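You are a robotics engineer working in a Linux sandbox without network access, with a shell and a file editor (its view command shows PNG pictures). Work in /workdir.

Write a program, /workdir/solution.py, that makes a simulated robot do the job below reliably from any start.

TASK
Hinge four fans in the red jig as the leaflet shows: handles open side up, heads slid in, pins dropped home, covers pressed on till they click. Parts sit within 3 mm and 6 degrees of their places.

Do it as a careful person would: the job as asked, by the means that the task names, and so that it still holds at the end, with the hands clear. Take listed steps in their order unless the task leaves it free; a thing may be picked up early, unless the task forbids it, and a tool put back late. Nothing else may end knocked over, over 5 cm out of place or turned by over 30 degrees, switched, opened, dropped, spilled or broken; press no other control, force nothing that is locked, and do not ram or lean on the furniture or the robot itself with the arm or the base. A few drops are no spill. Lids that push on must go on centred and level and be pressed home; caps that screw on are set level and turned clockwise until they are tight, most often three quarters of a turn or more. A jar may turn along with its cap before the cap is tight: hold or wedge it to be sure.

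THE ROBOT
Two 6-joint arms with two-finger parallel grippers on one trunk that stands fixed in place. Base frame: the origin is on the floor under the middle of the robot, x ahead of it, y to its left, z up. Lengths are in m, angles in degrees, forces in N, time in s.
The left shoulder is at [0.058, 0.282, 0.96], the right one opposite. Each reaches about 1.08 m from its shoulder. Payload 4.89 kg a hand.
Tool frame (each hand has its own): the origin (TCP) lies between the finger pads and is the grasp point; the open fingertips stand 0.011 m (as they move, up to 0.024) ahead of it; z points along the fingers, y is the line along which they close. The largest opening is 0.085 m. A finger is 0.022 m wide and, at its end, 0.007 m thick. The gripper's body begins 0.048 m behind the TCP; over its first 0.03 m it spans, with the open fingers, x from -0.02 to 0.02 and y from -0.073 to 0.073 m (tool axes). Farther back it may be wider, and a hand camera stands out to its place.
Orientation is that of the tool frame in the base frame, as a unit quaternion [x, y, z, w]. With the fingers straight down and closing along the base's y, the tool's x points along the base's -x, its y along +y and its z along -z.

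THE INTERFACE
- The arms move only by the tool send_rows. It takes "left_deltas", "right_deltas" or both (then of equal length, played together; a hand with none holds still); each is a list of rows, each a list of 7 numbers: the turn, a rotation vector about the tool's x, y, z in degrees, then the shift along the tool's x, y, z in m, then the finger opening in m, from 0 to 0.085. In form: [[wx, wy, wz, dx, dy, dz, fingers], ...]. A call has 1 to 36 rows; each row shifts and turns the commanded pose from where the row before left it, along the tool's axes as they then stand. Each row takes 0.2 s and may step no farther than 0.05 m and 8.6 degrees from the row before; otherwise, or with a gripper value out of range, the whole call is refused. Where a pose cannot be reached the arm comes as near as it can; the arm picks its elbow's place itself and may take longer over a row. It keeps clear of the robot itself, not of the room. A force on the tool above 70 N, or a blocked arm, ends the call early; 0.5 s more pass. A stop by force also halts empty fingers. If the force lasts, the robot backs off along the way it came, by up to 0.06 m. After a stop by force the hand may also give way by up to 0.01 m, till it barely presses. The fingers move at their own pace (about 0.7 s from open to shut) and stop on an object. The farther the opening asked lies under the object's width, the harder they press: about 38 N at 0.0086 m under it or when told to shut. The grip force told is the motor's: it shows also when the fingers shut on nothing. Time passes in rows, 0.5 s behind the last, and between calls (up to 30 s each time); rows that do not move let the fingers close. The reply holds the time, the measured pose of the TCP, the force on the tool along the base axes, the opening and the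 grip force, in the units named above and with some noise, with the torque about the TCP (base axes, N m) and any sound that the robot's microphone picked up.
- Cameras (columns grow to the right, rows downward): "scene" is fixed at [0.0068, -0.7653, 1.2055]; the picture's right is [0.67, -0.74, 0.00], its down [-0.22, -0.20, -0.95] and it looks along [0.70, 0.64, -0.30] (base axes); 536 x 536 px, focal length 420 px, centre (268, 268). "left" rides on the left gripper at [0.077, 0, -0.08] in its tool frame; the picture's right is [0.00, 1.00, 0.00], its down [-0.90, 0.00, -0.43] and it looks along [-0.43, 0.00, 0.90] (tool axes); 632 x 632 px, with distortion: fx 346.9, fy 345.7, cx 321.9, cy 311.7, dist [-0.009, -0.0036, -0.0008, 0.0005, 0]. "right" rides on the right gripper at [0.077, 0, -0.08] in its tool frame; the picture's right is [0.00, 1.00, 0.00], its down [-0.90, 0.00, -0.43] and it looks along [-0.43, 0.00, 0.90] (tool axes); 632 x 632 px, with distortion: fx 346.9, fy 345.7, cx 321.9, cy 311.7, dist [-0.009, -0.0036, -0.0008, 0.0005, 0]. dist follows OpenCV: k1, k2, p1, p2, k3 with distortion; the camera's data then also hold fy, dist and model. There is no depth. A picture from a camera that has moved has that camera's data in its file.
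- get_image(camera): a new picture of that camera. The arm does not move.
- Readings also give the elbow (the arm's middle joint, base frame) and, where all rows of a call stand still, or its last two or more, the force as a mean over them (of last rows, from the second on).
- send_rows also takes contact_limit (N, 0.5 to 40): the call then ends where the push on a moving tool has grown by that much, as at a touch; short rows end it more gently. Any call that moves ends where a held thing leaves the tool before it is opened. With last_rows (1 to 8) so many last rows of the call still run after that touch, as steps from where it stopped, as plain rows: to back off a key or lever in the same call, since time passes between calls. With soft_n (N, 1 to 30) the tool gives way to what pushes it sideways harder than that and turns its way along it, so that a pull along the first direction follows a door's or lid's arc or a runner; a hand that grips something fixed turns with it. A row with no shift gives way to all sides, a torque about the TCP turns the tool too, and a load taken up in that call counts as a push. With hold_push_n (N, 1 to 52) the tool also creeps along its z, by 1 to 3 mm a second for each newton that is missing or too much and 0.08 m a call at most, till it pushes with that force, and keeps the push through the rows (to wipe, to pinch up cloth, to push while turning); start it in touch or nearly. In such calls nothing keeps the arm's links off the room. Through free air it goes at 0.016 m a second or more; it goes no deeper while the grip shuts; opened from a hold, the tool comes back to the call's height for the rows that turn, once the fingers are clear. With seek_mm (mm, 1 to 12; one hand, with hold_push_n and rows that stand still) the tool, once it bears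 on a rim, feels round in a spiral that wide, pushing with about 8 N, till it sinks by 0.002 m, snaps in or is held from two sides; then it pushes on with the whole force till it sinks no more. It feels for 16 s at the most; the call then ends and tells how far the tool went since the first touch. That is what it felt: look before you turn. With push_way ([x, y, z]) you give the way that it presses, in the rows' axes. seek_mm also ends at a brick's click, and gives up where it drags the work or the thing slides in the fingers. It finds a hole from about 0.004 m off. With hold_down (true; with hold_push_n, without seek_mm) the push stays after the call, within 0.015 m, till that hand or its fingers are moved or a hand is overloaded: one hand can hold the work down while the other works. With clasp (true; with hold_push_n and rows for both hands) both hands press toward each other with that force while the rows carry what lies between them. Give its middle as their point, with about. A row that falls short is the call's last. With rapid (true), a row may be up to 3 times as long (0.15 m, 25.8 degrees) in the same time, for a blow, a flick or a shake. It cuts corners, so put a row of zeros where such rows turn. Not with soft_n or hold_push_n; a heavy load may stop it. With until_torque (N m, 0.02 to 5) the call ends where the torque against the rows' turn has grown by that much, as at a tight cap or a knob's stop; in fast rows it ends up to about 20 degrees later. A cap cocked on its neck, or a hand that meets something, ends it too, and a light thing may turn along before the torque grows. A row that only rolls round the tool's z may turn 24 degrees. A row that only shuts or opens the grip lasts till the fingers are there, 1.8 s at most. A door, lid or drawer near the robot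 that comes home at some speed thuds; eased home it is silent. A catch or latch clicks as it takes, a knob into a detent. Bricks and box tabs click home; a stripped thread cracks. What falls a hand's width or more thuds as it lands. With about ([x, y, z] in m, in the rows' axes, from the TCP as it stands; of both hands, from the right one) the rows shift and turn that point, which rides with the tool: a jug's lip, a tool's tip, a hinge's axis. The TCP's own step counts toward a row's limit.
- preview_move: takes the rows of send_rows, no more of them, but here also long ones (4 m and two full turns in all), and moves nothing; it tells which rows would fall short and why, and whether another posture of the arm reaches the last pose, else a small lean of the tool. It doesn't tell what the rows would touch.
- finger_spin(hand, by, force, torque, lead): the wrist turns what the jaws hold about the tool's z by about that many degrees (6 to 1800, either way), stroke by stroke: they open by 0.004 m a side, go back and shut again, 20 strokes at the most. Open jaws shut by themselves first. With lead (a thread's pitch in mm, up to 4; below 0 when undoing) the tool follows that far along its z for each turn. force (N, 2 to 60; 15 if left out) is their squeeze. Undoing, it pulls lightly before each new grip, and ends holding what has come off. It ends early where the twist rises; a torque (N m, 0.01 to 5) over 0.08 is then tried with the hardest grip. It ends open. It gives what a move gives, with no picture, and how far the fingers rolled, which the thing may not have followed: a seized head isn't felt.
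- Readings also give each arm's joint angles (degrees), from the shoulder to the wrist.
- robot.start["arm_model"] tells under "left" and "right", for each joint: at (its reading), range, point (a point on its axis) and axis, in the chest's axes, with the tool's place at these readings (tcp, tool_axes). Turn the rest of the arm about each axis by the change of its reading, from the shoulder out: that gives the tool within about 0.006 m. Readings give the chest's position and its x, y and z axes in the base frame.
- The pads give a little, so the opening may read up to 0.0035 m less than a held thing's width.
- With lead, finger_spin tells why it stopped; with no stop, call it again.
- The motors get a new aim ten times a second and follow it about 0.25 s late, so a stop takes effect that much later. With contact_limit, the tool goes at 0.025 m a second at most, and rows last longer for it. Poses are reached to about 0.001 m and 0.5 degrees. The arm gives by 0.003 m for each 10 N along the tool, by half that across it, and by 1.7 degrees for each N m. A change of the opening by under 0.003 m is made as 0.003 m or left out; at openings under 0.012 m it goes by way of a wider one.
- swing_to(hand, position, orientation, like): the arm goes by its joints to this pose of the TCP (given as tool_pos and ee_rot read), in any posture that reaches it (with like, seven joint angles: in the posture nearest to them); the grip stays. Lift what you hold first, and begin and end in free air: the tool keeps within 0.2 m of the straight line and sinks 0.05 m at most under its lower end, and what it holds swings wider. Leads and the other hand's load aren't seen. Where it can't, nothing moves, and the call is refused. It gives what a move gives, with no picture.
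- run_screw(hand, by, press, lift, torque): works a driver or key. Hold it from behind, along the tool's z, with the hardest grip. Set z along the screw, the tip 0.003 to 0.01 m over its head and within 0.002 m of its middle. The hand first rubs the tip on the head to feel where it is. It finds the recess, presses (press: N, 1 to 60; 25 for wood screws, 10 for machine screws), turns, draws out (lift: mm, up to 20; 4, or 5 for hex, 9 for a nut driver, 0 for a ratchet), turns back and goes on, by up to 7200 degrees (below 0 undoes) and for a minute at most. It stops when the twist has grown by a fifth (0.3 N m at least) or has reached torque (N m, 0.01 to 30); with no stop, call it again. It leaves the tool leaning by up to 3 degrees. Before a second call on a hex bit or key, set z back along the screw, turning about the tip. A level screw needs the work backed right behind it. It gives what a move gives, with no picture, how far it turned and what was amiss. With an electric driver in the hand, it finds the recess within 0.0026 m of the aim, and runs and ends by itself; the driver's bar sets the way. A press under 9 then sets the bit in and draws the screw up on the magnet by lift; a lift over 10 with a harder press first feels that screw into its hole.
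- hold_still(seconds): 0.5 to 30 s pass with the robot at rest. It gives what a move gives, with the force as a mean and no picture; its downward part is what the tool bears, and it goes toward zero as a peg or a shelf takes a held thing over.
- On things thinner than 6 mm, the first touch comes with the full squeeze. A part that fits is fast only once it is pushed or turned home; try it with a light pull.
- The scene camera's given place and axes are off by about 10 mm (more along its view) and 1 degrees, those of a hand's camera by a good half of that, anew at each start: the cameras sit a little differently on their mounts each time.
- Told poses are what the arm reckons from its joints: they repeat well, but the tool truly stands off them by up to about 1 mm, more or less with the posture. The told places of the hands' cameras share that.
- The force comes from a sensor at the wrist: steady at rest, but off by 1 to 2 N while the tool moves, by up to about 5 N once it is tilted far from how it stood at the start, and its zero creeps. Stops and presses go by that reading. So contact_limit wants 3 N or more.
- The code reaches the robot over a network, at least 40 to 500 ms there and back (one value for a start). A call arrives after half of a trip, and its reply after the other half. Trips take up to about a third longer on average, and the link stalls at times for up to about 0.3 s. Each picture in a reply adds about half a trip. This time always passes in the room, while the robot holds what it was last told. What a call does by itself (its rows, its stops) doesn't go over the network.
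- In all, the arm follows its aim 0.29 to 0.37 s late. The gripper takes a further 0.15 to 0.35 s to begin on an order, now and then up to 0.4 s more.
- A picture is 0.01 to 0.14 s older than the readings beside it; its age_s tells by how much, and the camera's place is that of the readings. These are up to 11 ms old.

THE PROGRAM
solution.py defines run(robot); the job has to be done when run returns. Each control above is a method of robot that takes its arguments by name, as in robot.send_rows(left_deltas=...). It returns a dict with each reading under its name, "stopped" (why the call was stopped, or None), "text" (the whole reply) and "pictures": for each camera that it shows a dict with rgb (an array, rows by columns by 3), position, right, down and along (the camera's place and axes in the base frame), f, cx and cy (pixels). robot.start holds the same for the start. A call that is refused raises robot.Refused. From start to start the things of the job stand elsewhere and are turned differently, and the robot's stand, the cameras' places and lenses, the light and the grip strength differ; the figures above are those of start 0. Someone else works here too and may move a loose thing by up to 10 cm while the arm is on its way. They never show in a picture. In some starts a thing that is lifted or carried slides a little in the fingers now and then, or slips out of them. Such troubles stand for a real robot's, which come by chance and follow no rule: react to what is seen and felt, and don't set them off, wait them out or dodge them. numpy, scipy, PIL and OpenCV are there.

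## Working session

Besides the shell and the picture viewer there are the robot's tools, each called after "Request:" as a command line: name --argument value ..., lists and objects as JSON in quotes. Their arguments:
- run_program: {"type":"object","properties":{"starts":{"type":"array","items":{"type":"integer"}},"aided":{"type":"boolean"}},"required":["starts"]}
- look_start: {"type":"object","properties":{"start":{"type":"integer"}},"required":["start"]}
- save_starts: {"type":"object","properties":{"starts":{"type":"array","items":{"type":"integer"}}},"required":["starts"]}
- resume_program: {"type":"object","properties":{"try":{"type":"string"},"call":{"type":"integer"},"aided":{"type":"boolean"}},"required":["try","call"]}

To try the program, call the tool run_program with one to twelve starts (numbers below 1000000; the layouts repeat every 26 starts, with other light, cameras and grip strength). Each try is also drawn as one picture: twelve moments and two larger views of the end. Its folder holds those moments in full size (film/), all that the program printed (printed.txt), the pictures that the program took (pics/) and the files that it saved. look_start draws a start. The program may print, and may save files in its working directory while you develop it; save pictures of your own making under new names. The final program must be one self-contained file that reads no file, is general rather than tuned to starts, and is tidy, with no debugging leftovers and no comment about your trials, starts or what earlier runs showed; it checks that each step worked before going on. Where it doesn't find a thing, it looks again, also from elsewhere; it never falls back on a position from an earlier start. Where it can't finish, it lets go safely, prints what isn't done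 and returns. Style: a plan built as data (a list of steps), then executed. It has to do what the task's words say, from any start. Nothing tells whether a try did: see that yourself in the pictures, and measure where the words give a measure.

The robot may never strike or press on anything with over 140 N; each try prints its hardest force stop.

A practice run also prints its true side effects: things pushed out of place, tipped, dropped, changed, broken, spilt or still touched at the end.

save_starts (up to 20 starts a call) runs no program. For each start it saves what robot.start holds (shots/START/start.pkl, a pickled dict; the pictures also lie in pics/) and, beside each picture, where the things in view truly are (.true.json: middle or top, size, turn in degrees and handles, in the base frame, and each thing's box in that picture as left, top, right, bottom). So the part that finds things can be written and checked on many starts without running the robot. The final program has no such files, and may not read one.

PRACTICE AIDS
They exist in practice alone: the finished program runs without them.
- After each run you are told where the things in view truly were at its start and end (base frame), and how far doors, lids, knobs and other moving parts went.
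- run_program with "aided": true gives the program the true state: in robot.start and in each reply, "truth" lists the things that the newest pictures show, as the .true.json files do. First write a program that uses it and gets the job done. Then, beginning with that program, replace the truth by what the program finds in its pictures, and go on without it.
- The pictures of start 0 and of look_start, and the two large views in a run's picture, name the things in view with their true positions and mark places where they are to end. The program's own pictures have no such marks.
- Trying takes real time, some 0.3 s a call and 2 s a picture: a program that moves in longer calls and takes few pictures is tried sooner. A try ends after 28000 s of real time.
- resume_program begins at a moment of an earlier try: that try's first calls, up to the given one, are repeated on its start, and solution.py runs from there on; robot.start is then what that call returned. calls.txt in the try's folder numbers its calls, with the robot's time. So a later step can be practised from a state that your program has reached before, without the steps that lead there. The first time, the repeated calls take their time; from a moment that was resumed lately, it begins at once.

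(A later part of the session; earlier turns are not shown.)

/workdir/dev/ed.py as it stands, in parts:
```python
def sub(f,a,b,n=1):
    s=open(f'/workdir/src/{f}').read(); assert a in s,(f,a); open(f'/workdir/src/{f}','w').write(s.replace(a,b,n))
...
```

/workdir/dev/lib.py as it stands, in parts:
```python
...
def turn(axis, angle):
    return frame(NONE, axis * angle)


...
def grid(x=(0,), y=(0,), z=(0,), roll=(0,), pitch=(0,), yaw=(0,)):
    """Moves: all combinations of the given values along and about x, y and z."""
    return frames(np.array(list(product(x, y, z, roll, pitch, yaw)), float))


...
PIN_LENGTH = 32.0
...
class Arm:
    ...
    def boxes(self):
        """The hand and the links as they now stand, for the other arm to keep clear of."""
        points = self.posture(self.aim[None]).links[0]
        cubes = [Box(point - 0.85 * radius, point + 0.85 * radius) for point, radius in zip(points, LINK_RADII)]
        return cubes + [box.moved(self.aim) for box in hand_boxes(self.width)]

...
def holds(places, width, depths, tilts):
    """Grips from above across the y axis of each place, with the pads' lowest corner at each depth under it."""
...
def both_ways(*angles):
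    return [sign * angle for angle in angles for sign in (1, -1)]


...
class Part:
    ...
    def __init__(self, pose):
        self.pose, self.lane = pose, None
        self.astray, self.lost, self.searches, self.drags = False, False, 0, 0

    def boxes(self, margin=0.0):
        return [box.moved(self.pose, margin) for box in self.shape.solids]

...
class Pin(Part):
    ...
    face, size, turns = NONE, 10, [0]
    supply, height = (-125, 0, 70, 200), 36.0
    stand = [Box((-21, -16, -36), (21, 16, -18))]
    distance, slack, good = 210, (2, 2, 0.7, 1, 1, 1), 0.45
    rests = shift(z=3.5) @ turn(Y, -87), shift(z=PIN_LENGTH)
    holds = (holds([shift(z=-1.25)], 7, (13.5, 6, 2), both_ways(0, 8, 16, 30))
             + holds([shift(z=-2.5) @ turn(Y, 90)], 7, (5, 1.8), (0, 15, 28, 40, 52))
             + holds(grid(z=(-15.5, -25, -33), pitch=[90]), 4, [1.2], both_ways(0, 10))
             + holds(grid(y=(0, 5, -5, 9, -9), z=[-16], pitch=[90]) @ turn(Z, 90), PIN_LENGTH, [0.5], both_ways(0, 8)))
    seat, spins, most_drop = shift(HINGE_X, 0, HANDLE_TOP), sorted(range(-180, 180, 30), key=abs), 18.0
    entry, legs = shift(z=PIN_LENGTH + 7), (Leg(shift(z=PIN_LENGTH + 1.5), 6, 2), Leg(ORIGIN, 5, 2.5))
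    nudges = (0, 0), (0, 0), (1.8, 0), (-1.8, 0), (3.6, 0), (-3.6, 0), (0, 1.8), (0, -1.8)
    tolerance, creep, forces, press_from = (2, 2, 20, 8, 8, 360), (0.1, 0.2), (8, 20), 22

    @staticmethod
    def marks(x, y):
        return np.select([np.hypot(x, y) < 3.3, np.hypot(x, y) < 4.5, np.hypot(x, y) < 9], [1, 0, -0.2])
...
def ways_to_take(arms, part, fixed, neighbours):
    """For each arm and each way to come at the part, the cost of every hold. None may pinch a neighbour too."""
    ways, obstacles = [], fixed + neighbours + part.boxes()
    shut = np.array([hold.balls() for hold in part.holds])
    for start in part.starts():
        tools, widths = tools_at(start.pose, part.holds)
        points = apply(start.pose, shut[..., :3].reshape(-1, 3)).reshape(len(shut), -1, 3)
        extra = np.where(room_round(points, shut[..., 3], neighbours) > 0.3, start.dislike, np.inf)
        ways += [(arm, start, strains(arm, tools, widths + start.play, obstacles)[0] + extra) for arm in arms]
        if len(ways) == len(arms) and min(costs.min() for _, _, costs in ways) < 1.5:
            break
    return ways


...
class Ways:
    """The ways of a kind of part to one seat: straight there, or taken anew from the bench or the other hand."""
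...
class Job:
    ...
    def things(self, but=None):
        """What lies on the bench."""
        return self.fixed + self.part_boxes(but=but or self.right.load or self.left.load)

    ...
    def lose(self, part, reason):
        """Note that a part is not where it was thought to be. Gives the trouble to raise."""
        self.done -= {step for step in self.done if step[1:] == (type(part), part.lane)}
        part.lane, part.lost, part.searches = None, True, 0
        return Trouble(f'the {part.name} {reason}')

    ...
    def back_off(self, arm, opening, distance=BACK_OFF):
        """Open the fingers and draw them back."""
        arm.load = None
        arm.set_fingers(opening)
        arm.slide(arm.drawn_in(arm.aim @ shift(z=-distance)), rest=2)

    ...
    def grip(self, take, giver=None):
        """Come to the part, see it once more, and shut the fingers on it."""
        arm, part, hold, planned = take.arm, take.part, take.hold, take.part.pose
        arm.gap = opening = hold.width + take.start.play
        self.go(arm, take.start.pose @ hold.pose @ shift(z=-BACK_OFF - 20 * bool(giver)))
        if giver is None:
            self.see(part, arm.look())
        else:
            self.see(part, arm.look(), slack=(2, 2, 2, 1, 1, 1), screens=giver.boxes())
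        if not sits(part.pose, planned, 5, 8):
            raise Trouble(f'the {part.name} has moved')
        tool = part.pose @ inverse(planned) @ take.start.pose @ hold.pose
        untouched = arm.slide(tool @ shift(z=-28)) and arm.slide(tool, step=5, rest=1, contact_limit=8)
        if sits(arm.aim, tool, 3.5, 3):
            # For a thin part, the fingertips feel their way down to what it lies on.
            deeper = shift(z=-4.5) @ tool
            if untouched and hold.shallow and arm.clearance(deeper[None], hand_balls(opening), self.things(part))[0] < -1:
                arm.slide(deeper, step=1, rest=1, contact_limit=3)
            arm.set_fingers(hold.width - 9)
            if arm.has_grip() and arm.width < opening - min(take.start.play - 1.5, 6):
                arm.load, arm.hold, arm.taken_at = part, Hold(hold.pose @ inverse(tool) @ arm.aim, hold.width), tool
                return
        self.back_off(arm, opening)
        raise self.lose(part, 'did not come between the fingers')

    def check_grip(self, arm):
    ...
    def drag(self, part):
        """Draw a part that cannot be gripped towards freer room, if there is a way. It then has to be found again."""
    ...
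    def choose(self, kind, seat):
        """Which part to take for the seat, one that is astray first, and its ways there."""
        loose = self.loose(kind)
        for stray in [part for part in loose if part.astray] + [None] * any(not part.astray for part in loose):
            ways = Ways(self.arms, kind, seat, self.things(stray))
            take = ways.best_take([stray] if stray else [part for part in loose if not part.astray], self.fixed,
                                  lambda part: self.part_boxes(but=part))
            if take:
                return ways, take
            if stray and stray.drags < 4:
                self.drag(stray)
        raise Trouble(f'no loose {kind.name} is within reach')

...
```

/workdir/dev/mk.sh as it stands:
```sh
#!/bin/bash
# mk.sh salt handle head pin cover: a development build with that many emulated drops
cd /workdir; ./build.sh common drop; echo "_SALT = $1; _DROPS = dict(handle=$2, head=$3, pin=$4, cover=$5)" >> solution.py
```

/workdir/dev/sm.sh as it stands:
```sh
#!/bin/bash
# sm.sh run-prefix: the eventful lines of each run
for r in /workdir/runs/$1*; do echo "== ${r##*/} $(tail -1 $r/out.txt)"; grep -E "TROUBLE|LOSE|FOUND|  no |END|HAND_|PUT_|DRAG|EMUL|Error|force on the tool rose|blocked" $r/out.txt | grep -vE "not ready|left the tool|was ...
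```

```bash
cd /workdir/dev; cat ed.py; python3 - <<'E'
from ed import *
sub('e_parts', """             + holds(grid(y=(0, 5, -5, 9, -9), z=[-16], pitch=[90]) @ turn(Z, 90), PIN_LENGTH, [0.5], both_ways(0, 8)))""",
"""             + holds(grid(y=(0, 5, -5, 8, -8), z=[-16], pitch=[90]) @ turn(Z, 90), PIN_LENGTH, [0.5], [0])
             + holds(grid(z=[-16], pitch=[90]) @ turn(Z, 90), PIN_LENGTH, [0.8], both_ways(4, 8)))""")
sub('e_parts', """        self.pose, self.lane = pose, None
""", """        self.pose, self.lane, self.missed = pose, None, []
""")
sub('g_moves', '''    """For each arm and each way to come at the part, the cost of every hold. None may pinch a neighbour too."""
    ways, obstacles = [], fixed + neighbours + part.boxes()
''', '''    """For each arm and each way to come at the part, the cost of every hold.

    None may pinch a neighbour too, and those like one that has missed the part cost more.
    """
    ways, obstacles = [], fixed + neighbours + part.boxes()
    doubts = np.array([sum((hold.width == miss.width) + 3 * (hold is miss) for miss in part.missed) for hold in part.holds])
''')
sub('g_moves', "> 0.3, start.dislike, np.inf)", "> 0.3, start.dislike + doubts, np.inf)")
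sub('h_job', """        self.back_off(arm, opening)
        raise self.lose(part, 'did not come between the fingers')""", """        self.back_off(arm, opening)
        part.missed.append(hold)
        raise self.lose(part, 'did not come between the fingers')""")
sub('h_job', """            ways = Ways(self.arms, kind, seat, self.things(stray))
""", """            if stray and len(stray.missed) >= 3 * (stray.drags + 1):
                self.drag(stray)
            ways = Ways(self.arms, kind, seat, self.things(stray))
""")
E
cd ..; dev/mk.sh 11 0 0 1 1; cat src/f_find.py
```

```text
def sub(f,a,b,n=1):
    s=open(f'/workdir/src/{f}').read(); assert a in s,(f,a); open(f'/workdir/src/{f}','w').write(s.replace(a,b,n))
def cut(f,a,b,new):
    s=open(f'/workdir/src/{f}').read(); i=s.index(a); j=s.index(b,i) if b else len(s); open(f'/workdir/src/{f}','w').write(s[:i]+new+s[j:])
2143 solution.py
# ---------------------------------------------------------------------------- finding things

def spot_jig(views):
    """Where the red plate roughly lies, or None."""
    sheet = Sheet((800, -100, 12), 500, 700, 5.0)
    votes = sum((2 * red - 1) * seen for red, seen in (sheet.laid(view, 'redness') for view in views))
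    x, y = np.meshgrid(span(250, sheet.cell), span(250, sheet.cell))
    half = (PLATE.high - PLATE.low) / 2
    edge = np.maximum(np.abs(x) - half[0], np.abs(y) - half[1])
    pattern = np.select([edge < 0, edge < 25], [1, -1]).astype(np.float32)
    tries = [(cv2.minMaxLoc(cv2.filter2D(np.sign(votes), -1, rotated(pattern, yaw))), yaw) for yaw in span(40, 2)]
    (_, best, _, (column, row)), yaw = max(tries, key=lambda t: t[0][1])
    if best < 0.5 * np.abs(pattern).sum():
        return None
    return shift(*sheet.points[row, column, :2]) @ turn(Z, yaw) @ shift(-PLATE.low[0] - half[0])


def fit_jig_roughly(view):
    """The jig in one picture, where it may be a finger's width off the origin."""
    pose = hunt(JIG, ORIGIN, [view], grid(span(18, 3), span(18, 3), span(16, 8), yaw=span(3, 1.5)), 3.0)
    pose = hunt(JIG, pose, [view], grid(span(4, 2), span(3, 1.5), span(6, 3), span(1, 1), span(1, 1), span(1, 0.5)))
    return fit(JIG, pose, [view], (20, 20, 20, 2, 2, 4), (5, 4, 3, 2, 1.5, 1.5))


def calibrate(arm, views):
    """Find how the camera truly sits on the hand, as that which makes the jig stand still in all pictures."""
    fits = [(view, fit_jig_roughly(view)) for view in views]
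    fits = [(view, inverse(view.pose) @ found.pose) for view, found in fits if found.score > 0.8]
    if len(fits) < 4:
        return False

    def misfit(x):
        jig = apply(frame(x[:3], x[3:6]), PLATE.corners)
        gaps = [apply(view.told @ frame(x[6:9], x[9:]) @ seen, PLATE.corners) - jig for view, seen in fits]
        return np.r_[np.ravel(gaps), 0.05 * x[6:], jig[0, 2]]

    x = least_squares(misfit, np.zeros(12), loss='soft_l1', f_scale=0.5).x
    arm.mount_error = frame(x[6:9], x[9:])
    jig = fit(JIG, frame(x[:3], x[3:6]), views, (5, 5, 5, 1, 1, 1), (2, 1.5, 1.5))
    if jig.score > 0.75:
        arm.reckon_from(jig.pose)
    return jig.score > 0.75


def likely_places(kind, views, area, count):
    """Poses, the best first, at which the pictures show something like the kind's marks."""
    x, y, half_x, half_y = area
    cell = 1.0 if kind.size < 30 else 1.5
    sheet = Sheet((x, y, kind.height + kind.face[2]), half_x + kind.size, half_y + kind.size, cell)
    layers = [sheet.laid(view, 'grey') for view in views]
    picture = sum(np.sqrt(grey) * seen for grey, seen in layers) / np.maximum(sum(seen for _, seen in layers), 1)
    picture = picture.astype(np.float32)
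    axis = cell * span(round(kind.size / cell), 1)
    pattern = kind.marks(*np.meshgrid(axis, axis)).astype(np.float32)
    best, best_turn = np.zeros_like(picture), np.zeros_like(picture)
    for yaw in kind.turns:
        turned = rotated(pattern, yaw)
        weights = np.abs(turned) / np.abs(turned).sum()
        mean, square = cv2.filter2D(picture, -1, weights), cv2.filter2D(picture ** 2, -1, weights)
        signed = turned / np.abs(turned).sum() - weights * turned.sum() / np.abs(turned).sum()
        likeness = cv2.filter2D(picture, -1, signed) / np.sqrt(np.maximum(square - mean ** 2, 0) + 1.0)
        best_turn[likeness > best] = yaw
        best = np.maximum(best, likeness)
    best[(np.abs(sheet.points[..., :2] - (x, y)) > (half_x, half_y)).any(-1)] = 0
    places = []
    while len(places) < count and best.max() > 0.3:
        row, column = np.unravel_index(best.argmax(), best.shape)
        places.append(shift(*sheet.points[row, column]) @ turn(Z, best_turn[row, column]) @ shift(*-np.array(kind.face)))
        cv2.circle(best, (int(column), int(row)), int(14 / cell), 0, -1)
    return places


def find_parts(kind, views, area):
    """The parts of a kind that the pictures show laid out in the area, the surest first."""
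    fits = [kind.fitted(pose, views) for pose in likely_places(kind, views, area, 14)]
    parts = []
    for found in sorted(fits, key=lambda found: -found.score):
        part = kind(found.pose)
        is_new = all(np.linalg.norm(part.centre - other.centre) > 0.9 * kind.holds[0].width for other in parts)
        if found.score > kind.good and is_new and PLATE.distance(part.centre * (1, 1, 0)) > 5:
            parts.append(part)
    return parts


class Cloud:
    """A block of space whose cells tell how much they look like a kind of part, over all pictures that show them."""

    def __init__(self, kind, views, target, masks, solids):
        self.kind, cell = kind, kind.cell
        axes = target[0] + span(64 * cell, cell), target[1] + span(64 * cell, cell), np.arange(-2, 54) * cell
        self.points = np.stack(np.meshgrid(*axes, indexing='ij'), -1)
        total, count = 0.1, 0.5
        for view in views:
            free, pixels = view.free_of(masks), view.project(self.points.reshape(len(self.points), -1, 3))
            total, count = total + sample(view.layer(kind.cue) * free, pixels), count + sample(free, pixels)
        self.values = (total / count).reshape(self.points.shape[:3])
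        for box in solids:
            block = tuple(map(slice, self.index(box.corners.min(0)), self.index(box.corners.max(0)) + 1))
            self.values[block][box.distance(self.points[block].reshape(-1, 3)).reshape(self.values[block].shape) < -1] = 0
        self.values[[0, -1]] = self.values[:, [0, -1]] = self.values[..., -1] = 0.2
        self.skin, self.halo = (np.vstack([box.moved(shift(*-np.array(kind.middle)), out * cell).lattice(step * cell)
                                           for box in kind.shape.solids]) for out, step in ((-0.3, 5.5), (2.6, 8)))
        self.halo = self.halo[room_round((self.halo + kind.middle)[:, None], 0.0, kind.shape.solids) > cell]

    def index(self, points):
        return np.clip(((points - self.points[0, 0, 0]) / self.kind.cell + 0.5).astype(int), 0, np.array(self.values.shape) - 1)

    def worth(self, poses, weight):
        """For each pose of the part's middle: how much it looks like the part on its skin, less that just outside."""
        skin, halo = (self.values[tuple(self.index(apply(poses, points)).T)].mean(0) for points in (self.skin, self.halo))
        return skin - weight * halo

    def likely_poses(self, rng, count=8, seeds=40000):
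        """Random poses, most of them near the ways in which the part rests, each bettered by trial."""
        kind, chances = self.kind, np.maximum(self.values - uniform_filter(self.values, 31), 1e-3).astype(float).ravel() ** 4
        tilts = rng.normal(size=(seeds, 3)) * (1, 1, 0) * rng.choice([0, 10, 40], (seeds, 1))
        poses = frames(np.c_[0 * tilts, tilts]) @ rng.choice(grid(yaw=range(360)), seeds) @ rng.choice(kind.rests, seeds)
        poses[:, :3, 3] = rng.choice(self.points.reshape(-1, 3), seeds, p=chances / chances.sum())
        poses = poses[np.argsort(-self.worth(poses, 0.6))[:300]]
        for size in np.geomspace(6, 1, 150):
            steps = rng.normal(0, size, (len(poses), 6)) * rng.random((len(poses), 6)) ** 2
            tried = poses @ frames(steps * np.repeat([0.6 * kind.cell, 4], 3))
            better = self.worth(tried, 0.25) > self.worth(poses, 0.25)
            poses[better] = tried[better]
        chosen = []
        for pose in poses[np.argsort(-self.worth(poses, 0.6))]:
            gaps = (apart(pose, other) for other in chosen)
            if len(chosen) < count and all(way > 5 * kind.cell or 25 < angle < 155 for way, angle in gaps):
                chosen.append(pose)
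        return [pose @ shift(*-np.array(kind.middle)) for pose in chosen]


def settled(kind, pose, solids):
    """The pose close by in which the part rests on what is under it."""
    middle = apply(pose, kind.middle)
    solids = [box for box in solids if box.distance(middle) < 50]

    def moved(x):
        return about(middle, frame(x[:3], x[3:])) @ pose

    def misfit(x):
        room = room_round(apply(moved(x), kind.hull)[:, None], 0.0, solids)
        return np.r_[8 * np.minimum(room, 0), (x + (0, 0, 12, 0, 0, 0)) * (1, 1, 0.25, 0.05, 0.05, 1)]

    return moved(least_squares(misfit, np.zeros(6), diff_step=0.01).x)


def find_stray(part, views, target, known, fixed, rng):
    """The pose of a part of this kind that lies anyhow near the target and is none of those known, or None."""
    kind = type(part)
    boxes = [box for other in known for box in other.boxes()]
    screens = [box.moved(ORIGIN, out) for some, out in ((boxes, 0.5), (fixed, -0.6))
               for box in some if box.distance(target) < 200]
    others = [other.centre for other in known if isinstance(other, kind)]
    seats = [other.pose @ kind.seat for other in known if isinstance(other, Handle) and other.lane is not None]

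    def is_new(pose):
        return all(np.linalg.norm(apply(pose, kind.middle) - centre) > 3 for centre in others)

    def is_above_ground(pose):
        points = apply(pose, kind.hull)
        return (points[:, 2] - PLATE.high[2] * (PLATE.distance(points * (1, 1, 0) + Z) < -0.5)).min() > -4

    def is_good(found):
        is_dull = kind is Pin and found.pose[2, 2] > 0.9
        return found.count > 70 and found.score > kind.good - 0.1 * is_dull and is_above_ground(found.pose)

    def ranked(poses):
        fits = [fit(kind.outline, pose, views, (8, 8, 8, 15, 15, 15), (6, 4, 3, 2, 1.5, 1.5), screens,
                    levelled(pose, kind.middle)) for pose in poses]
        fits = [found for found in fits if is_new(found.pose) and kind.is_genuine(found.pose, views, seats)]
        return sorted(fits, key=lambda found: -found.merit)

    if kind is Pin:
        for seat in filter(is_new, seats):
            if sum(Pin.shows_flush(view, seat) for view in views) > 0.7 * len(views):
                return seat
    masks = [box.moved(ORIGIN, 1.5) for box in boxes + BOLTS + SURROUNDINGS[1:]]
    guesses = Cloud(kind, views, target, masks, boxes + fixed).likely_poses(rng) + [part.pose]
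    guesses += [hunt(kind.outline, seat @ perch, views, moves, 1.0) for seat in seats for perch, moves in kind.perches]
    fits = ranked([found.pose @ twin for found in ranked(guesses)[:4] for twin in about(kind.middle, kind.twins)])
    best = next(filter(is_good, fits), None)
    if best is None or kind is not Pin:
        return best and best.pose
    # The glint makes a lying pin seem higher than it is, and the dull shank tells little of a standing one's lean.
    if best.pose[2, 2] < 0.9:
        return settled(kind, best.pose, boxes + fixed)
    upright = fit(kind.outline, shift(*best.pose[:3, 3]), views, (3, 3, 3, 0.1, 0.1, 0.1), (2, 1.5), screens)
    return upright.pose if upright.merit > best.merit - 25 else best.pose

Traceback (most recent call last):
  File "<stdin>", line 2, in <module>
  File "/workdir/dev/ed.py", line 2, in sub
    s=open(f'/workdir/src/{f}').read(); assert a in s,(f,a); open(f'/workdir/src/{f}','w').write(s.replace(a,b,n))
      ~~~~^^^^^^^^^^^^^^^^^^^^^
FileNotFoundError: [Errno 2] No such file or directory: '/workdir/src/e_parts'
```

Request:
run_program --starts '[9,11]'

```text
start 9: the program ran to its end; ended at 1644 s after 635 calls; force stops 0; side effects: none; picture: runs/029_start9/film.png
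truly, at the start (base frame, m): open fan handle middle [0.888, -0.051, 0.779], turned 4.0 degrees; loose fan head middle [0.749, -0.517, 0.792], turned -3.0 degrees; hinge pin middle [0.69, -0.226, 0.78], turned -90.0 degrees; open fan handle middle [0.86, 0.011, 0.779], turned 5.0 degrees; loose fan head middle [0.874, -0.524, 0.792], turned -3.0 degrees; hinge pin middle [0.691, -0.266, 0.78], turned -90.0 degrees; open fan handle middle [0.893, 0.078, 0.779], turned -170.0 degrees; loose fan head middle [0.744, -0.607, 0.792], turned -3.0 degrees; hinge pin middle [0.691, -0.306, 0.78], turned -90.0 degrees; open fan handle middle [0.947, 0.19, 0.779], turned -58.0 degrees; loose fan head middle [0.869, -0.614, 0.792], turned -3.0 degrees; hinge pin middle [0.691, -0.346, 0.78], turned -90.0 degrees; grey handle cover middle [0.711, -0.024, 0.774], turned -4.0 degrees; grey handle cover middle [0.715, 0.027, 0.774], turned -4.0 degrees; grey handle cover middle [0.718, 0.078, 0.774], turned -4.0 degrees; grey handle cover middle [0.722, 0.129, 0.774], turned -5.0 degrees
truly, at the end (base frame, m): open fan handle middle [0.808, -0.406, 0.794], turned 0.0 degrees; loose fan head middle [0.886, -0.229, 0.794], turned 0.0 degrees; hinge pin middle [0.855, -0.136, 0.797], turned -68.0 degrees; open fan handle middle [0.809, -0.315, 0.794], turned 0.0 degrees; loose fan head middle [0.887, -0.14, 0.794], turned 0.0 degrees; open fan handle middle [0.809, -0.226, 0.794], turned 0.0 degrees; loose fan head middle [0.885, -0.41, 0.794], turned 0.0 degrees; open fan handle middle [0.809, -0.135, 0.794], turned 0.0 degrees; loose fan head middle [0.886, -0.32, 0.794], turned 0.0 degrees; grey handle cover middle [0.809, -0.315, 0.814], turned 0.0 degrees; grey handle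 cover middle [0.809, -0.226, 0.814], turned 0.0 degrees; grey handle cover middle [0.809, -0.135, 0.814], turned 1.0 degrees; grey handle cover middle [0.722, 0.129, 0.774], turned -5.0 degrees; pin block middle [0.691, -0.286, 0.769], turned -90.0 degrees; spray bottle middle [0.82, 0.35, 0.895], turned -90.0 degrees
truly, parts that move: kitchen scale tare button slides from 0 (shut) to 2 (open) mm: -0 at the start, -0 to -0 on the way, -0 at the end; spray bottle trigger turns from 0 (shut) to 20 (open) degrees: -0 at the start, -0 to -0 on the way, -0 at the end
Not done: mount Pin -135.0 - the pin did not come between the fingers
Not done: press_home Pin -135.0 - no pin lies in the lane
Not done: mount Cover -135.0 - the lane is not ready for it
Not done: press_home Cover -135.0 - the lane is not ready for it

start 11: the program ran to its end; ended at 3755 s after 1241 calls; force stops 0; side effects: none; picture: runs/029_start11/film.png
truly, at the start (base frame, m): open fan handle middle [0.906, 0.105, 0.779], turned 1.0 degrees; loose fan head middle [0.737, -0.364, 0.792], turned -12.0 degrees; hinge pin middle [0.705, -0.068, 0.78], turned -91.0 degrees; open fan handle middle [0.967, 0.192, 0.779], turned 19.0 degrees; loose fan head middle [0.859, -0.39, 0.792], turned -12.0 degrees; hinge pin middle [0.704, -0.108, 0.78], turned -91.0 degrees; open fan handle middle [1.025, 0.329, 0.779], turned -141.0 degrees; loose fan head middle [0.718, -0.452, 0.792], turned -12.0 degrees; hinge pin middle [0.704, -0.148, 0.78], turned -91.0 degrees; open fan handle middle [0.859, 0.315, 0.779], turned 126.0 degrees; loose fan head middle [0.84, -0.478, 0.792], turned -12.0 degrees; hinge pin middle [0.703, -0.188, 0.78], turned -91.0 degrees; grey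 handle cover middle [0.736, 0.102, 0.774], turned 2.0 degrees; grey handle cover middle [0.734, 0.153, 0.774], turned 3.0 degrees; grey handle cover middle [0.732, 0.204, 0.774], turned 3.0 degrees; grey handle cover middle [0.73, 0.255, 0.774], turned 1.0 degrees
truly, at the end (base frame, m): open fan handle middle [0.809, -0.255, 0.794], turned 0.0 degrees; loose fan head middle [0.886, -0.079, 0.794], turned 0.0 degrees; open fan handle middle [0.809, -0.165, 0.794], turned 0.0 degrees; loose fan head middle [0.886, 0.011, 0.794], turned 0.0 degrees; hinge pin middle [0.704, -0.108, 0.78], turned -91.0 degrees; open fan handle middle [0.809, 0.015, 0.794], turned 0.0 degrees; loose fan head middle [0.886, -0.259, 0.794], turned 0.0 degrees; open fan handle middle [0.809, -0.076, 0.794], turned 0.0 degrees; loose fan head middle [0.886, -0.17, 0.794], turned 0.0 degrees; grey handle cover middle [0.832, -0.021, 0.793], turned 36.0 degrees; grey handle cover middle [0.809, -0.255, 0.814], turned 0.0 degrees; grey handle cover middle [0.809, -0.165, 0.814], turned 0.0 degrees; grey handle cover middle [0.809, -0.076, 0.814], turned 0.0 degrees; spray bottle trigger middle [0.82, 0.536, 0.985], turned to -0.0 degrees (shut 0.0, open 20.0); spray bottle middle [0.82, 0.5, 0.895], turned -90.0 degrees
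truly, parts that move: kitchen scale tare button slides from 0 (shut) to 2 (open) mm: -0 at the start, -0 to -0 on the way, -0 at the end; spray bottle trigger turns from 0 (shut) to 20 (open) degrees: -0 at the start, -0 to -0 on the way, -0 at the end
Not done: mount Pin 135.0 - the pin did not come between the fingers
Not done: press_home Pin 135.0 - no pin lies in the lane
Not done: mount Cover 135.0 - the lane is not ready for it
Not done: press_home Cover 135.0 - the lane is not ready for it
```

```bash
cd /workdir/dev; grep -c "missed" ../src/*.py | grep -v ":0"; python3 - <<'E'
from ed import *
sub('e_parts.py', """             + holds(grid(y=(0, 5, -5, 9, -9), z=[-16], pitch=[90]) @ turn(Z, 90), PIN_LENGTH, [0.5], both_ways(0, 8)))""",
"""             + holds(grid(y=(0, 5, -5, 8, -8), z=[-16], pitch=[90]) @ turn(Z, 90), PIN_LENGTH, [0.5], [0])
             + holds(grid(z=[-16], pitch=[90]) @ turn(Z, 90), PIN_LENGTH, [0.8], both_ways(4, 8)))""")
sub('e_parts.py', """        self.pose, self.lane = pose, None
""", """        self.pose, self.lane, self.missed = pose, None, []
""")
sub('g_moves.py', '''    """For each arm and each way to come at the part, the cost of every hold. None may pinch a neighbour too."""
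    ways, obstacles = [], fixed + neighbours + part.boxes()
''', '''    """For each arm and each way to come at the part, the cost of every hold.

    None may pinch a neighbour too, and those like one that has missed the part cost more.
    """
    ways, obstacles = [], fixed + neighbours + part.boxes()
    doubts = np.array([sum((hold.width == miss.width) + 3 * (hold is miss) for miss in part.missed) for hold in part.holds])
''')
sub('g_moves.py', "> 0.3, start.dislike, np.inf)", "> 0.3, start.dislike + doubts, np.inf)")
sub('h_job.py', """        self.back_off(arm, opening)
        raise self.lose(part, 'did not come between the fingers')""", """        self.back_off(arm, opening)
        part.missed.append(hold)
        raise self.lose(part, 'did not come between the fingers')""")
sub('h_job.py', """            ways = Ways(self.arms, kind, seat, self.things(stray))
""", """            if stray and len(stray.missed) >= 3 * (stray.drags + 1):
                self.drag(stray)
            ways = Ways(self.arms, kind, seat, self.things(stray))
""")
E
cd ..; dev/mk.sh 11 0 0 1 1; grep -n "missed" solution.py; W=200 N=14 dev/lg.sh 029_start11 270 330
```

```text
2151 solution.py
895:        self.pose, self.lane, self.missed = pose, None, []
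1394:    None may pinch a neighbour too, and those like one that has missed the part cost more.
1397:    doubts = np.array([sum((hold.width == miss.width) + 3 * (hold is miss) for miss in part.missed) for hold in part.holds])
1752:        part.missed.append(hold)
1918:            if stray and len(stray.missed) >= 3 * (stray.drags + 1):
270 see pin v81 [ 81.8 204.5 3.5 -0.5 -87.5 21.5] d [-0.13 0.72 -0.32 -0.51 -0.43 -0. ] sc 0.45 51
274 left STOP the held thing left the tool at [ 97.4 213.56 28.28] F [ 0. -0.2 1.4] w 22.8
276 LOSE pin None [ 81.8 204.5 3.5 -0.5 -87.5 21.5] did not come between the fingers (0.45, 51)
276 TROUBLE the pin did not come between the fingers
276 STEP mount pin 135.0
276 SEARCH pin [ 81.8 204.5 3.5 -0.5 -87.5 21.5] from v 82
286 FOUND pin v82-86 [ 97. 210. 15.] [ 87.3 205.3 2.6 -0. -87.9 20.6]
286 grip pin left cost 21.1 at [ 87.3 205.3 2.6 -0. -87.9 20.6] start 0.0 10.0 hold 99 0.0 lean 8
289 see pin v87 [ 88. 206.1 2.4 -0.6 -88.4 20.6] d [-0.12 0.5 -0.89 -0.55 -0.43 -0. ] sc 0.55 51
292 left STOP touch at [102.49 214.88 24.57] F [ 0.2 -0.9 0.4] w 42.5
293 left STOP the held thing left the tool at [101.9 214.78 28.17] F [-0.8 -0.8 2. ] w 23.1
295 LOSE pin None [ 88. 206.1 2.4 -0.6 -88.4 20.6] did not come between the fingers (0.55, 51)
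295 TROUBLE the pin did not come between the fingers
295 STEP mount pin 135.0
```

Request:
run_program --starts '[9,11]'

```text
start 9: the program ran to its end; ended at 1676 s after 653 calls; force stops 0; side effects: none; picture: runs/030_start9/film.png
truly, at the start (base frame, m): open fan handle middle [0.888, -0.051, 0.779], turned 4.0 degrees; loose fan head middle [0.749, -0.517, 0.792], turned -3.0 degrees; hinge pin middle [0.69, -0.226, 0.78], turned -90.0 degrees; open fan handle middle [0.86, 0.011, 0.779], turned 5.0 degrees; loose fan head middle [0.874, -0.524, 0.792], turned -3.0 degrees; hinge pin middle [0.691, -0.266, 0.78], turned -90.0 degrees; open fan handle middle [0.893, 0.078, 0.779], turned -170.0 degrees; loose fan head middle [0.744, -0.607, 0.792], turned -3.0 degrees; hinge pin middle [0.691, -0.306, 0.78], turned -90.0 degrees; open fan handle middle [0.947, 0.19, 0.779], turned -58.0 degrees; loose fan head middle [0.869, -0.614, 0.792], turned -3.0 degrees; hinge pin middle [0.691, -0.346, 0.78], turned -90.0 degrees; grey handle cover middle [0.711, -0.024, 0.774], turned -4.0 degrees; grey handle cover middle [0.715, 0.027, 0.774], turned -4.0 degrees; grey handle cover middle [0.718, 0.078, 0.774], turned -4.0 degrees; grey handle cover middle [0.722, 0.129, 0.774], turned -5.0 degrees
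truly, at the end (base frame, m): open fan handle middle [0.809, -0.405, 0.794], turned 0.0 degrees; loose fan head middle [0.886, -0.23, 0.794], turned 0.0 degrees; hinge pin middle [0.855, -0.135, 0.797], turned -84.0 degrees; open fan handle middle [0.809, -0.315, 0.794], turned 0.0 degrees; loose fan head middle [0.886, -0.14, 0.794], turned 0.0 degrees; open fan handle middle [0.809, -0.225, 0.794], turned 0.0 degrees; loose fan head middle [0.886, -0.41, 0.794], turned 0.0 degrees; open fan handle middle [0.809, -0.135, 0.794], turned 0.0 degrees; loose fan head middle [0.886, -0.32, 0.794], turned -1.0 degrees; grey handle cover middle [0.809, -0.405, 0.814], turned 0.0 degrees; grey handle cover middle [0.809, -0.315, 0.814], turned 0.0 degrees; grey handle cover middle [0.809, -0.225, 0.814], turned 1.0 degrees; grey handle cover middle [0.809, -0.135, 0.814], turned 0.0 degrees; pin block middle [0.691, -0.286, 0.769], turned -90.0 degrees; spray bottle middle [0.82, 0.35, 0.895], turned -90.0 degrees
truly, parts that move: kitchen scale tare button slides from 0 (shut) to 2 (open) mm: -0 at the start, -0 to -0 on the way, -0 at the end; spray bottle trigger turns from 0 (shut) to 20 (open) degrees: -0 at the start, -0 to -0 on the way, -0 at the end

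start 11: the program ran to its end; ended at 2291 s after 852 calls; force stops 0; side effects: none; picture: runs/030_start11/film.png
truly, at the start (base frame, m): open fan handle middle [0.906, 0.105, 0.779], turned 1.0 degrees; loose fan head middle [0.737, -0.364, 0.792], turned -12.0 degrees; hinge pin middle [0.705, -0.068, 0.78], turned -91.0 degrees; open fan handle middle [0.967, 0.192, 0.779], turned 19.0 degrees; loose fan head middle [0.859, -0.39, 0.792], turned -12.0 degrees; hinge pin middle [0.704, -0.108, 0.78], turned -91.0 degrees; open fan handle middle [1.025, 0.329, 0.779], turned -141.0 degrees; loose fan head middle [0.718, -0.452, 0.792], turned -12.0 degrees; hinge pin middle [0.704, -0.148, 0.78], turned -91.0 degrees; open fan handle middle [0.859, 0.315, 0.779], turned 126.0 degrees; loose fan head middle [0.84, -0.478, 0.792], turned -12.0 degrees; hinge pin middle [0.703, -0.188, 0.78], turned -91.0 degrees; grey handle cover middle [0.736, 0.102, 0.774], turned 2.0 degrees; grey handle cover middle [0.734, 0.153, 0.774], turned 3.0 degrees; grey handle cover middle [0.732, 0.204, 0.774], turned 3.0 degrees; grey handle cover middle [0.73, 0.255, 0.774], turned 1.0 degrees
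truly, at the end (base frame, m): open fan handle middle [0.809, -0.255, 0.794], turned 0.0 degrees; loose fan head middle [0.886, -0.08, 0.794], turned 0.0 degrees; open fan handle middle [0.809, -0.165, 0.794], turned 0.0 degrees; loose fan head middle [0.887, 0.01, 0.794], turned 0.0 degrees; open fan handle middle [0.809, 0.015, 0.794], turned 0.0 degrees; loose fan head middle [0.886, -0.259, 0.794], turned 0.0 degrees; hinge pin middle [0.848, -0.322, 0.776], turned 102.0 degrees; open fan handle middle [0.809, -0.075, 0.794], turned 0.0 degrees; loose fan head middle [0.886, -0.169, 0.794], turned 0.0 degrees; grey handle cover middle [0.809, -0.165, 0.814], turned 0.0 degrees; grey handle cover middle [0.809, -0.075, 0.814], turned 0.0 degrees; grey handle cover middle [0.809, 0.015, 0.814], turned 0.0 degrees; grey handle cover middle [0.73, 0.255, 0.774], turned 1.0 degrees; spray bottle trigger middle [0.82, 0.536, 0.985], turned to -0.0 degrees (shut 0.0, open 20.0); spray bottle middle [0.82, 0.5, 0.895], turned -90.0 degrees
truly, parts that move: kitchen scale tare button slides from 0 (shut) to 2 (open) mm: -0 at the start, -0 to -0 on the way, -0 at the end; spray bottle trigger turns from 0 (shut) to 20 (open) degrees: -0 at the start, -0 to -0 on the way, -0 at the end
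Not done: mount Pin -135.0 - the pin did not come between the fingers
Not done: press_home Pin -135.0 - no pin lies in the lane
Not done: mount Cover -135.0 - the lane is not ready for it
Not done: press_home Cover -135.0 - the lane is not ready for it
```

```bash
cd /workdir; dev/sm.sh 030
```

```text
== 030_start11 [852 2291] RESULT 28 of 32
111 END ('spot', (8.1)) [ 47. 260. 0. 0. 0. 120.]
203 DROP pin
220 FOUND pin v62-66 [ 1. 172. 15.] [ 9.8 175.9 9.5 -0. -87.2 -171.6]
231 END ('spot', (17.1)) [ 20. 233. 3.5 -0. -87. 30. ]
269 DROP pin
284 FOUND pin v76-80 [18. -0. 15.] [ 10.3 9.6 9.5 -0. -87.2 -171.5]
292 END ('spot', (17.4)) [-115. 98. 3.5 -0. -87. 60. ]
327 DROP pin
342 FOUND pin v90-94 [ 0. -0. 15.] [ -14.8 2.9 9.3 0. -87.3 -176.9]
350 END ('spot', (17.6)) [-115. 98. 3.5 -0. -87. 60. ]
385 DROP pin
400 FOUND pin v104-108 [ -68. -172. 15.] [ -83.3 -134.8 3.6 0. -87.1 -87.5]
456 TROUBLE the pin does not go in
457 PUT_DOWN
472 no pin v119-123 [ 39. -198. 15.] 
482 no pin v124-128 [ 12. -250. 15.] 
492 FOUND pin v129-133 [ 12. -125. 15.] [45.8 47.4 68.5 -0. 0. -0. ]
502 no pin v134-138 [46. 47. 15.] 
512 no pin v139-143 [ 138. -250. 15.] 
522 no pin v144-148 [ 138. -125. 15.] 
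532 no pin v149-153 [-112. -250. 15.] 
542 no pin v154-158 [-112. -125. 15.] 
552 no pin v159-163 [ 12. -375. 15.] 
562 no pin v164-168 [12. 0. 15.] 
572 FOUND pin v169-173 [ 138. -375. 15.] [ 92.6 -433.9 3.5 -0. -87.2 -81.8]
582 no pin v174-178 [ 95. -450. 15.] 
582 FOUND pin v174-178 [ 95. -450. 15.] [ 89.6 -485.8 2.8 0. -87.8 89.5]
590 LOSE pin None [ 89.3 -486. 2.8 -0.1 -87.6 89.6] did not come between the fingers (0.51, 99)
600 FOUND pin v180-184 [ 89. -470. 15.] [ 89.4 -486. 2.6 -0. -87.9 88.2]
602 TROUBLE the pin has moved
610 LOSE pin None [ 87.4 -480.6 2.4 -0.6 -88.3 94.2] did not come between the fingers (0.48, 48)
620 no pin v187-191 [ 86. -465. 15.] 
620 FOUND pin v187-191 [ 86. -465. 15.] [ 86.7 -444.4 3.6 0. -87.1 -81.5]
628 LOSE pin None [ 85.7 -443.6 3.6 0.2 -87.1 -81.6] did not come between the fingers (0.56, 68)
638 FOUND pin v193-197 [ 88. -459. 15.] [ 89.3 -485.3 2.6 -0. -87.9 98. ]
638 DRAG plan ('right', ([ 78.5, -478.5, 30.7, 0. , 0. , 0. ]), ([ -5., -14., 0.])) 0.9
642 LOSE pin None [ 84.8 -499.6 2.6 -0. -87.9 98. ] had to be drawn into the open (0.56, 68)
652 no pin v198-202 [ 83. -484. 15.] 
662 FOUND pin v203-207 [ 138. -500. 15.] [ 89.4 -486. 2.9 -0. -87.7 89.5]
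672 FOUND pin v208-212 [ 90. -470. 15.] [ 89. -486.1 2.6 -0. -87.9 87.9]
== 030_start9 [653 1676] RESULT 32 of 32
56 LOSE handle None [ 79.5 219.3 -0.4 -0.1 -0. 3.8] is not where it was (0.1, 124)
69 FOUND handle v26-30 [ 79. 219. 15.] [ 36. 249.7 -0. 0.1 -0. 2.6]
163 TROUBLE the handle does not go in
164 PUT_DOWN
178 FOUND handle v51-55 [ 32. 219. 15.] [ 31.6 217.7 -0.2 0.1 -0.1 0. ]
264 DROP pin
279 FOUND pin v78-82 [-85. 45. 15.] [-118.5 44.4 36.9 -0. 0. -0. ]
306 DROP pin
321 FOUND pin v89-93 [46. 45. 15.] [ 32.3 -16.6 9.5 -0. -87.2 166.1]
331 FOUND pin v94-98 [ 17. -13. 15.] [ 32.3 -16.9 8.6 -0. -87.9 165.4]
339 END ('spot', (17.5)) [-115. 98. 3.5 -0. -87. 60. ]
374 DROP pin
389 FOUND pin v108-112 [-67. -0. 15.] [-92.2 -34.8 33. -0. 0. -0. ]
399 FOUND pin v113-117 [-92. -35. 15.] [-92.4 -34.7 33.2 0. 0. 0. ]
426 DROP pin
441 FOUND pin v124-128 [ 34. -172. 15.] [ 18. -178.3 9.5 0. -87.2 172.1]
449 END ('spot', (17.9)) [-115. 98. 3.5 -0. -87. 60. ]
485 DROP cover
502 FOUND cover v138-142 [-31. 235. 15.] [-69.2 233.5 19.5 4. -13. -30.1]
532 DROP cover
547 FOUND cover v149-153 [-1. 90. 15.] [ 4.8 187.8 31.1 2.1 -30.8 -100.2]
557 FOUND cover v154-158 [ 5. 187. 15.] [ 5. 187.7 30.9 2.6 -30.8 -100.1]
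609 DROP cover
627 FOUND cover v169-173 [-35. 300. 15.] [-67. 348.6 18.1 5. -11.7 -25.4]
```

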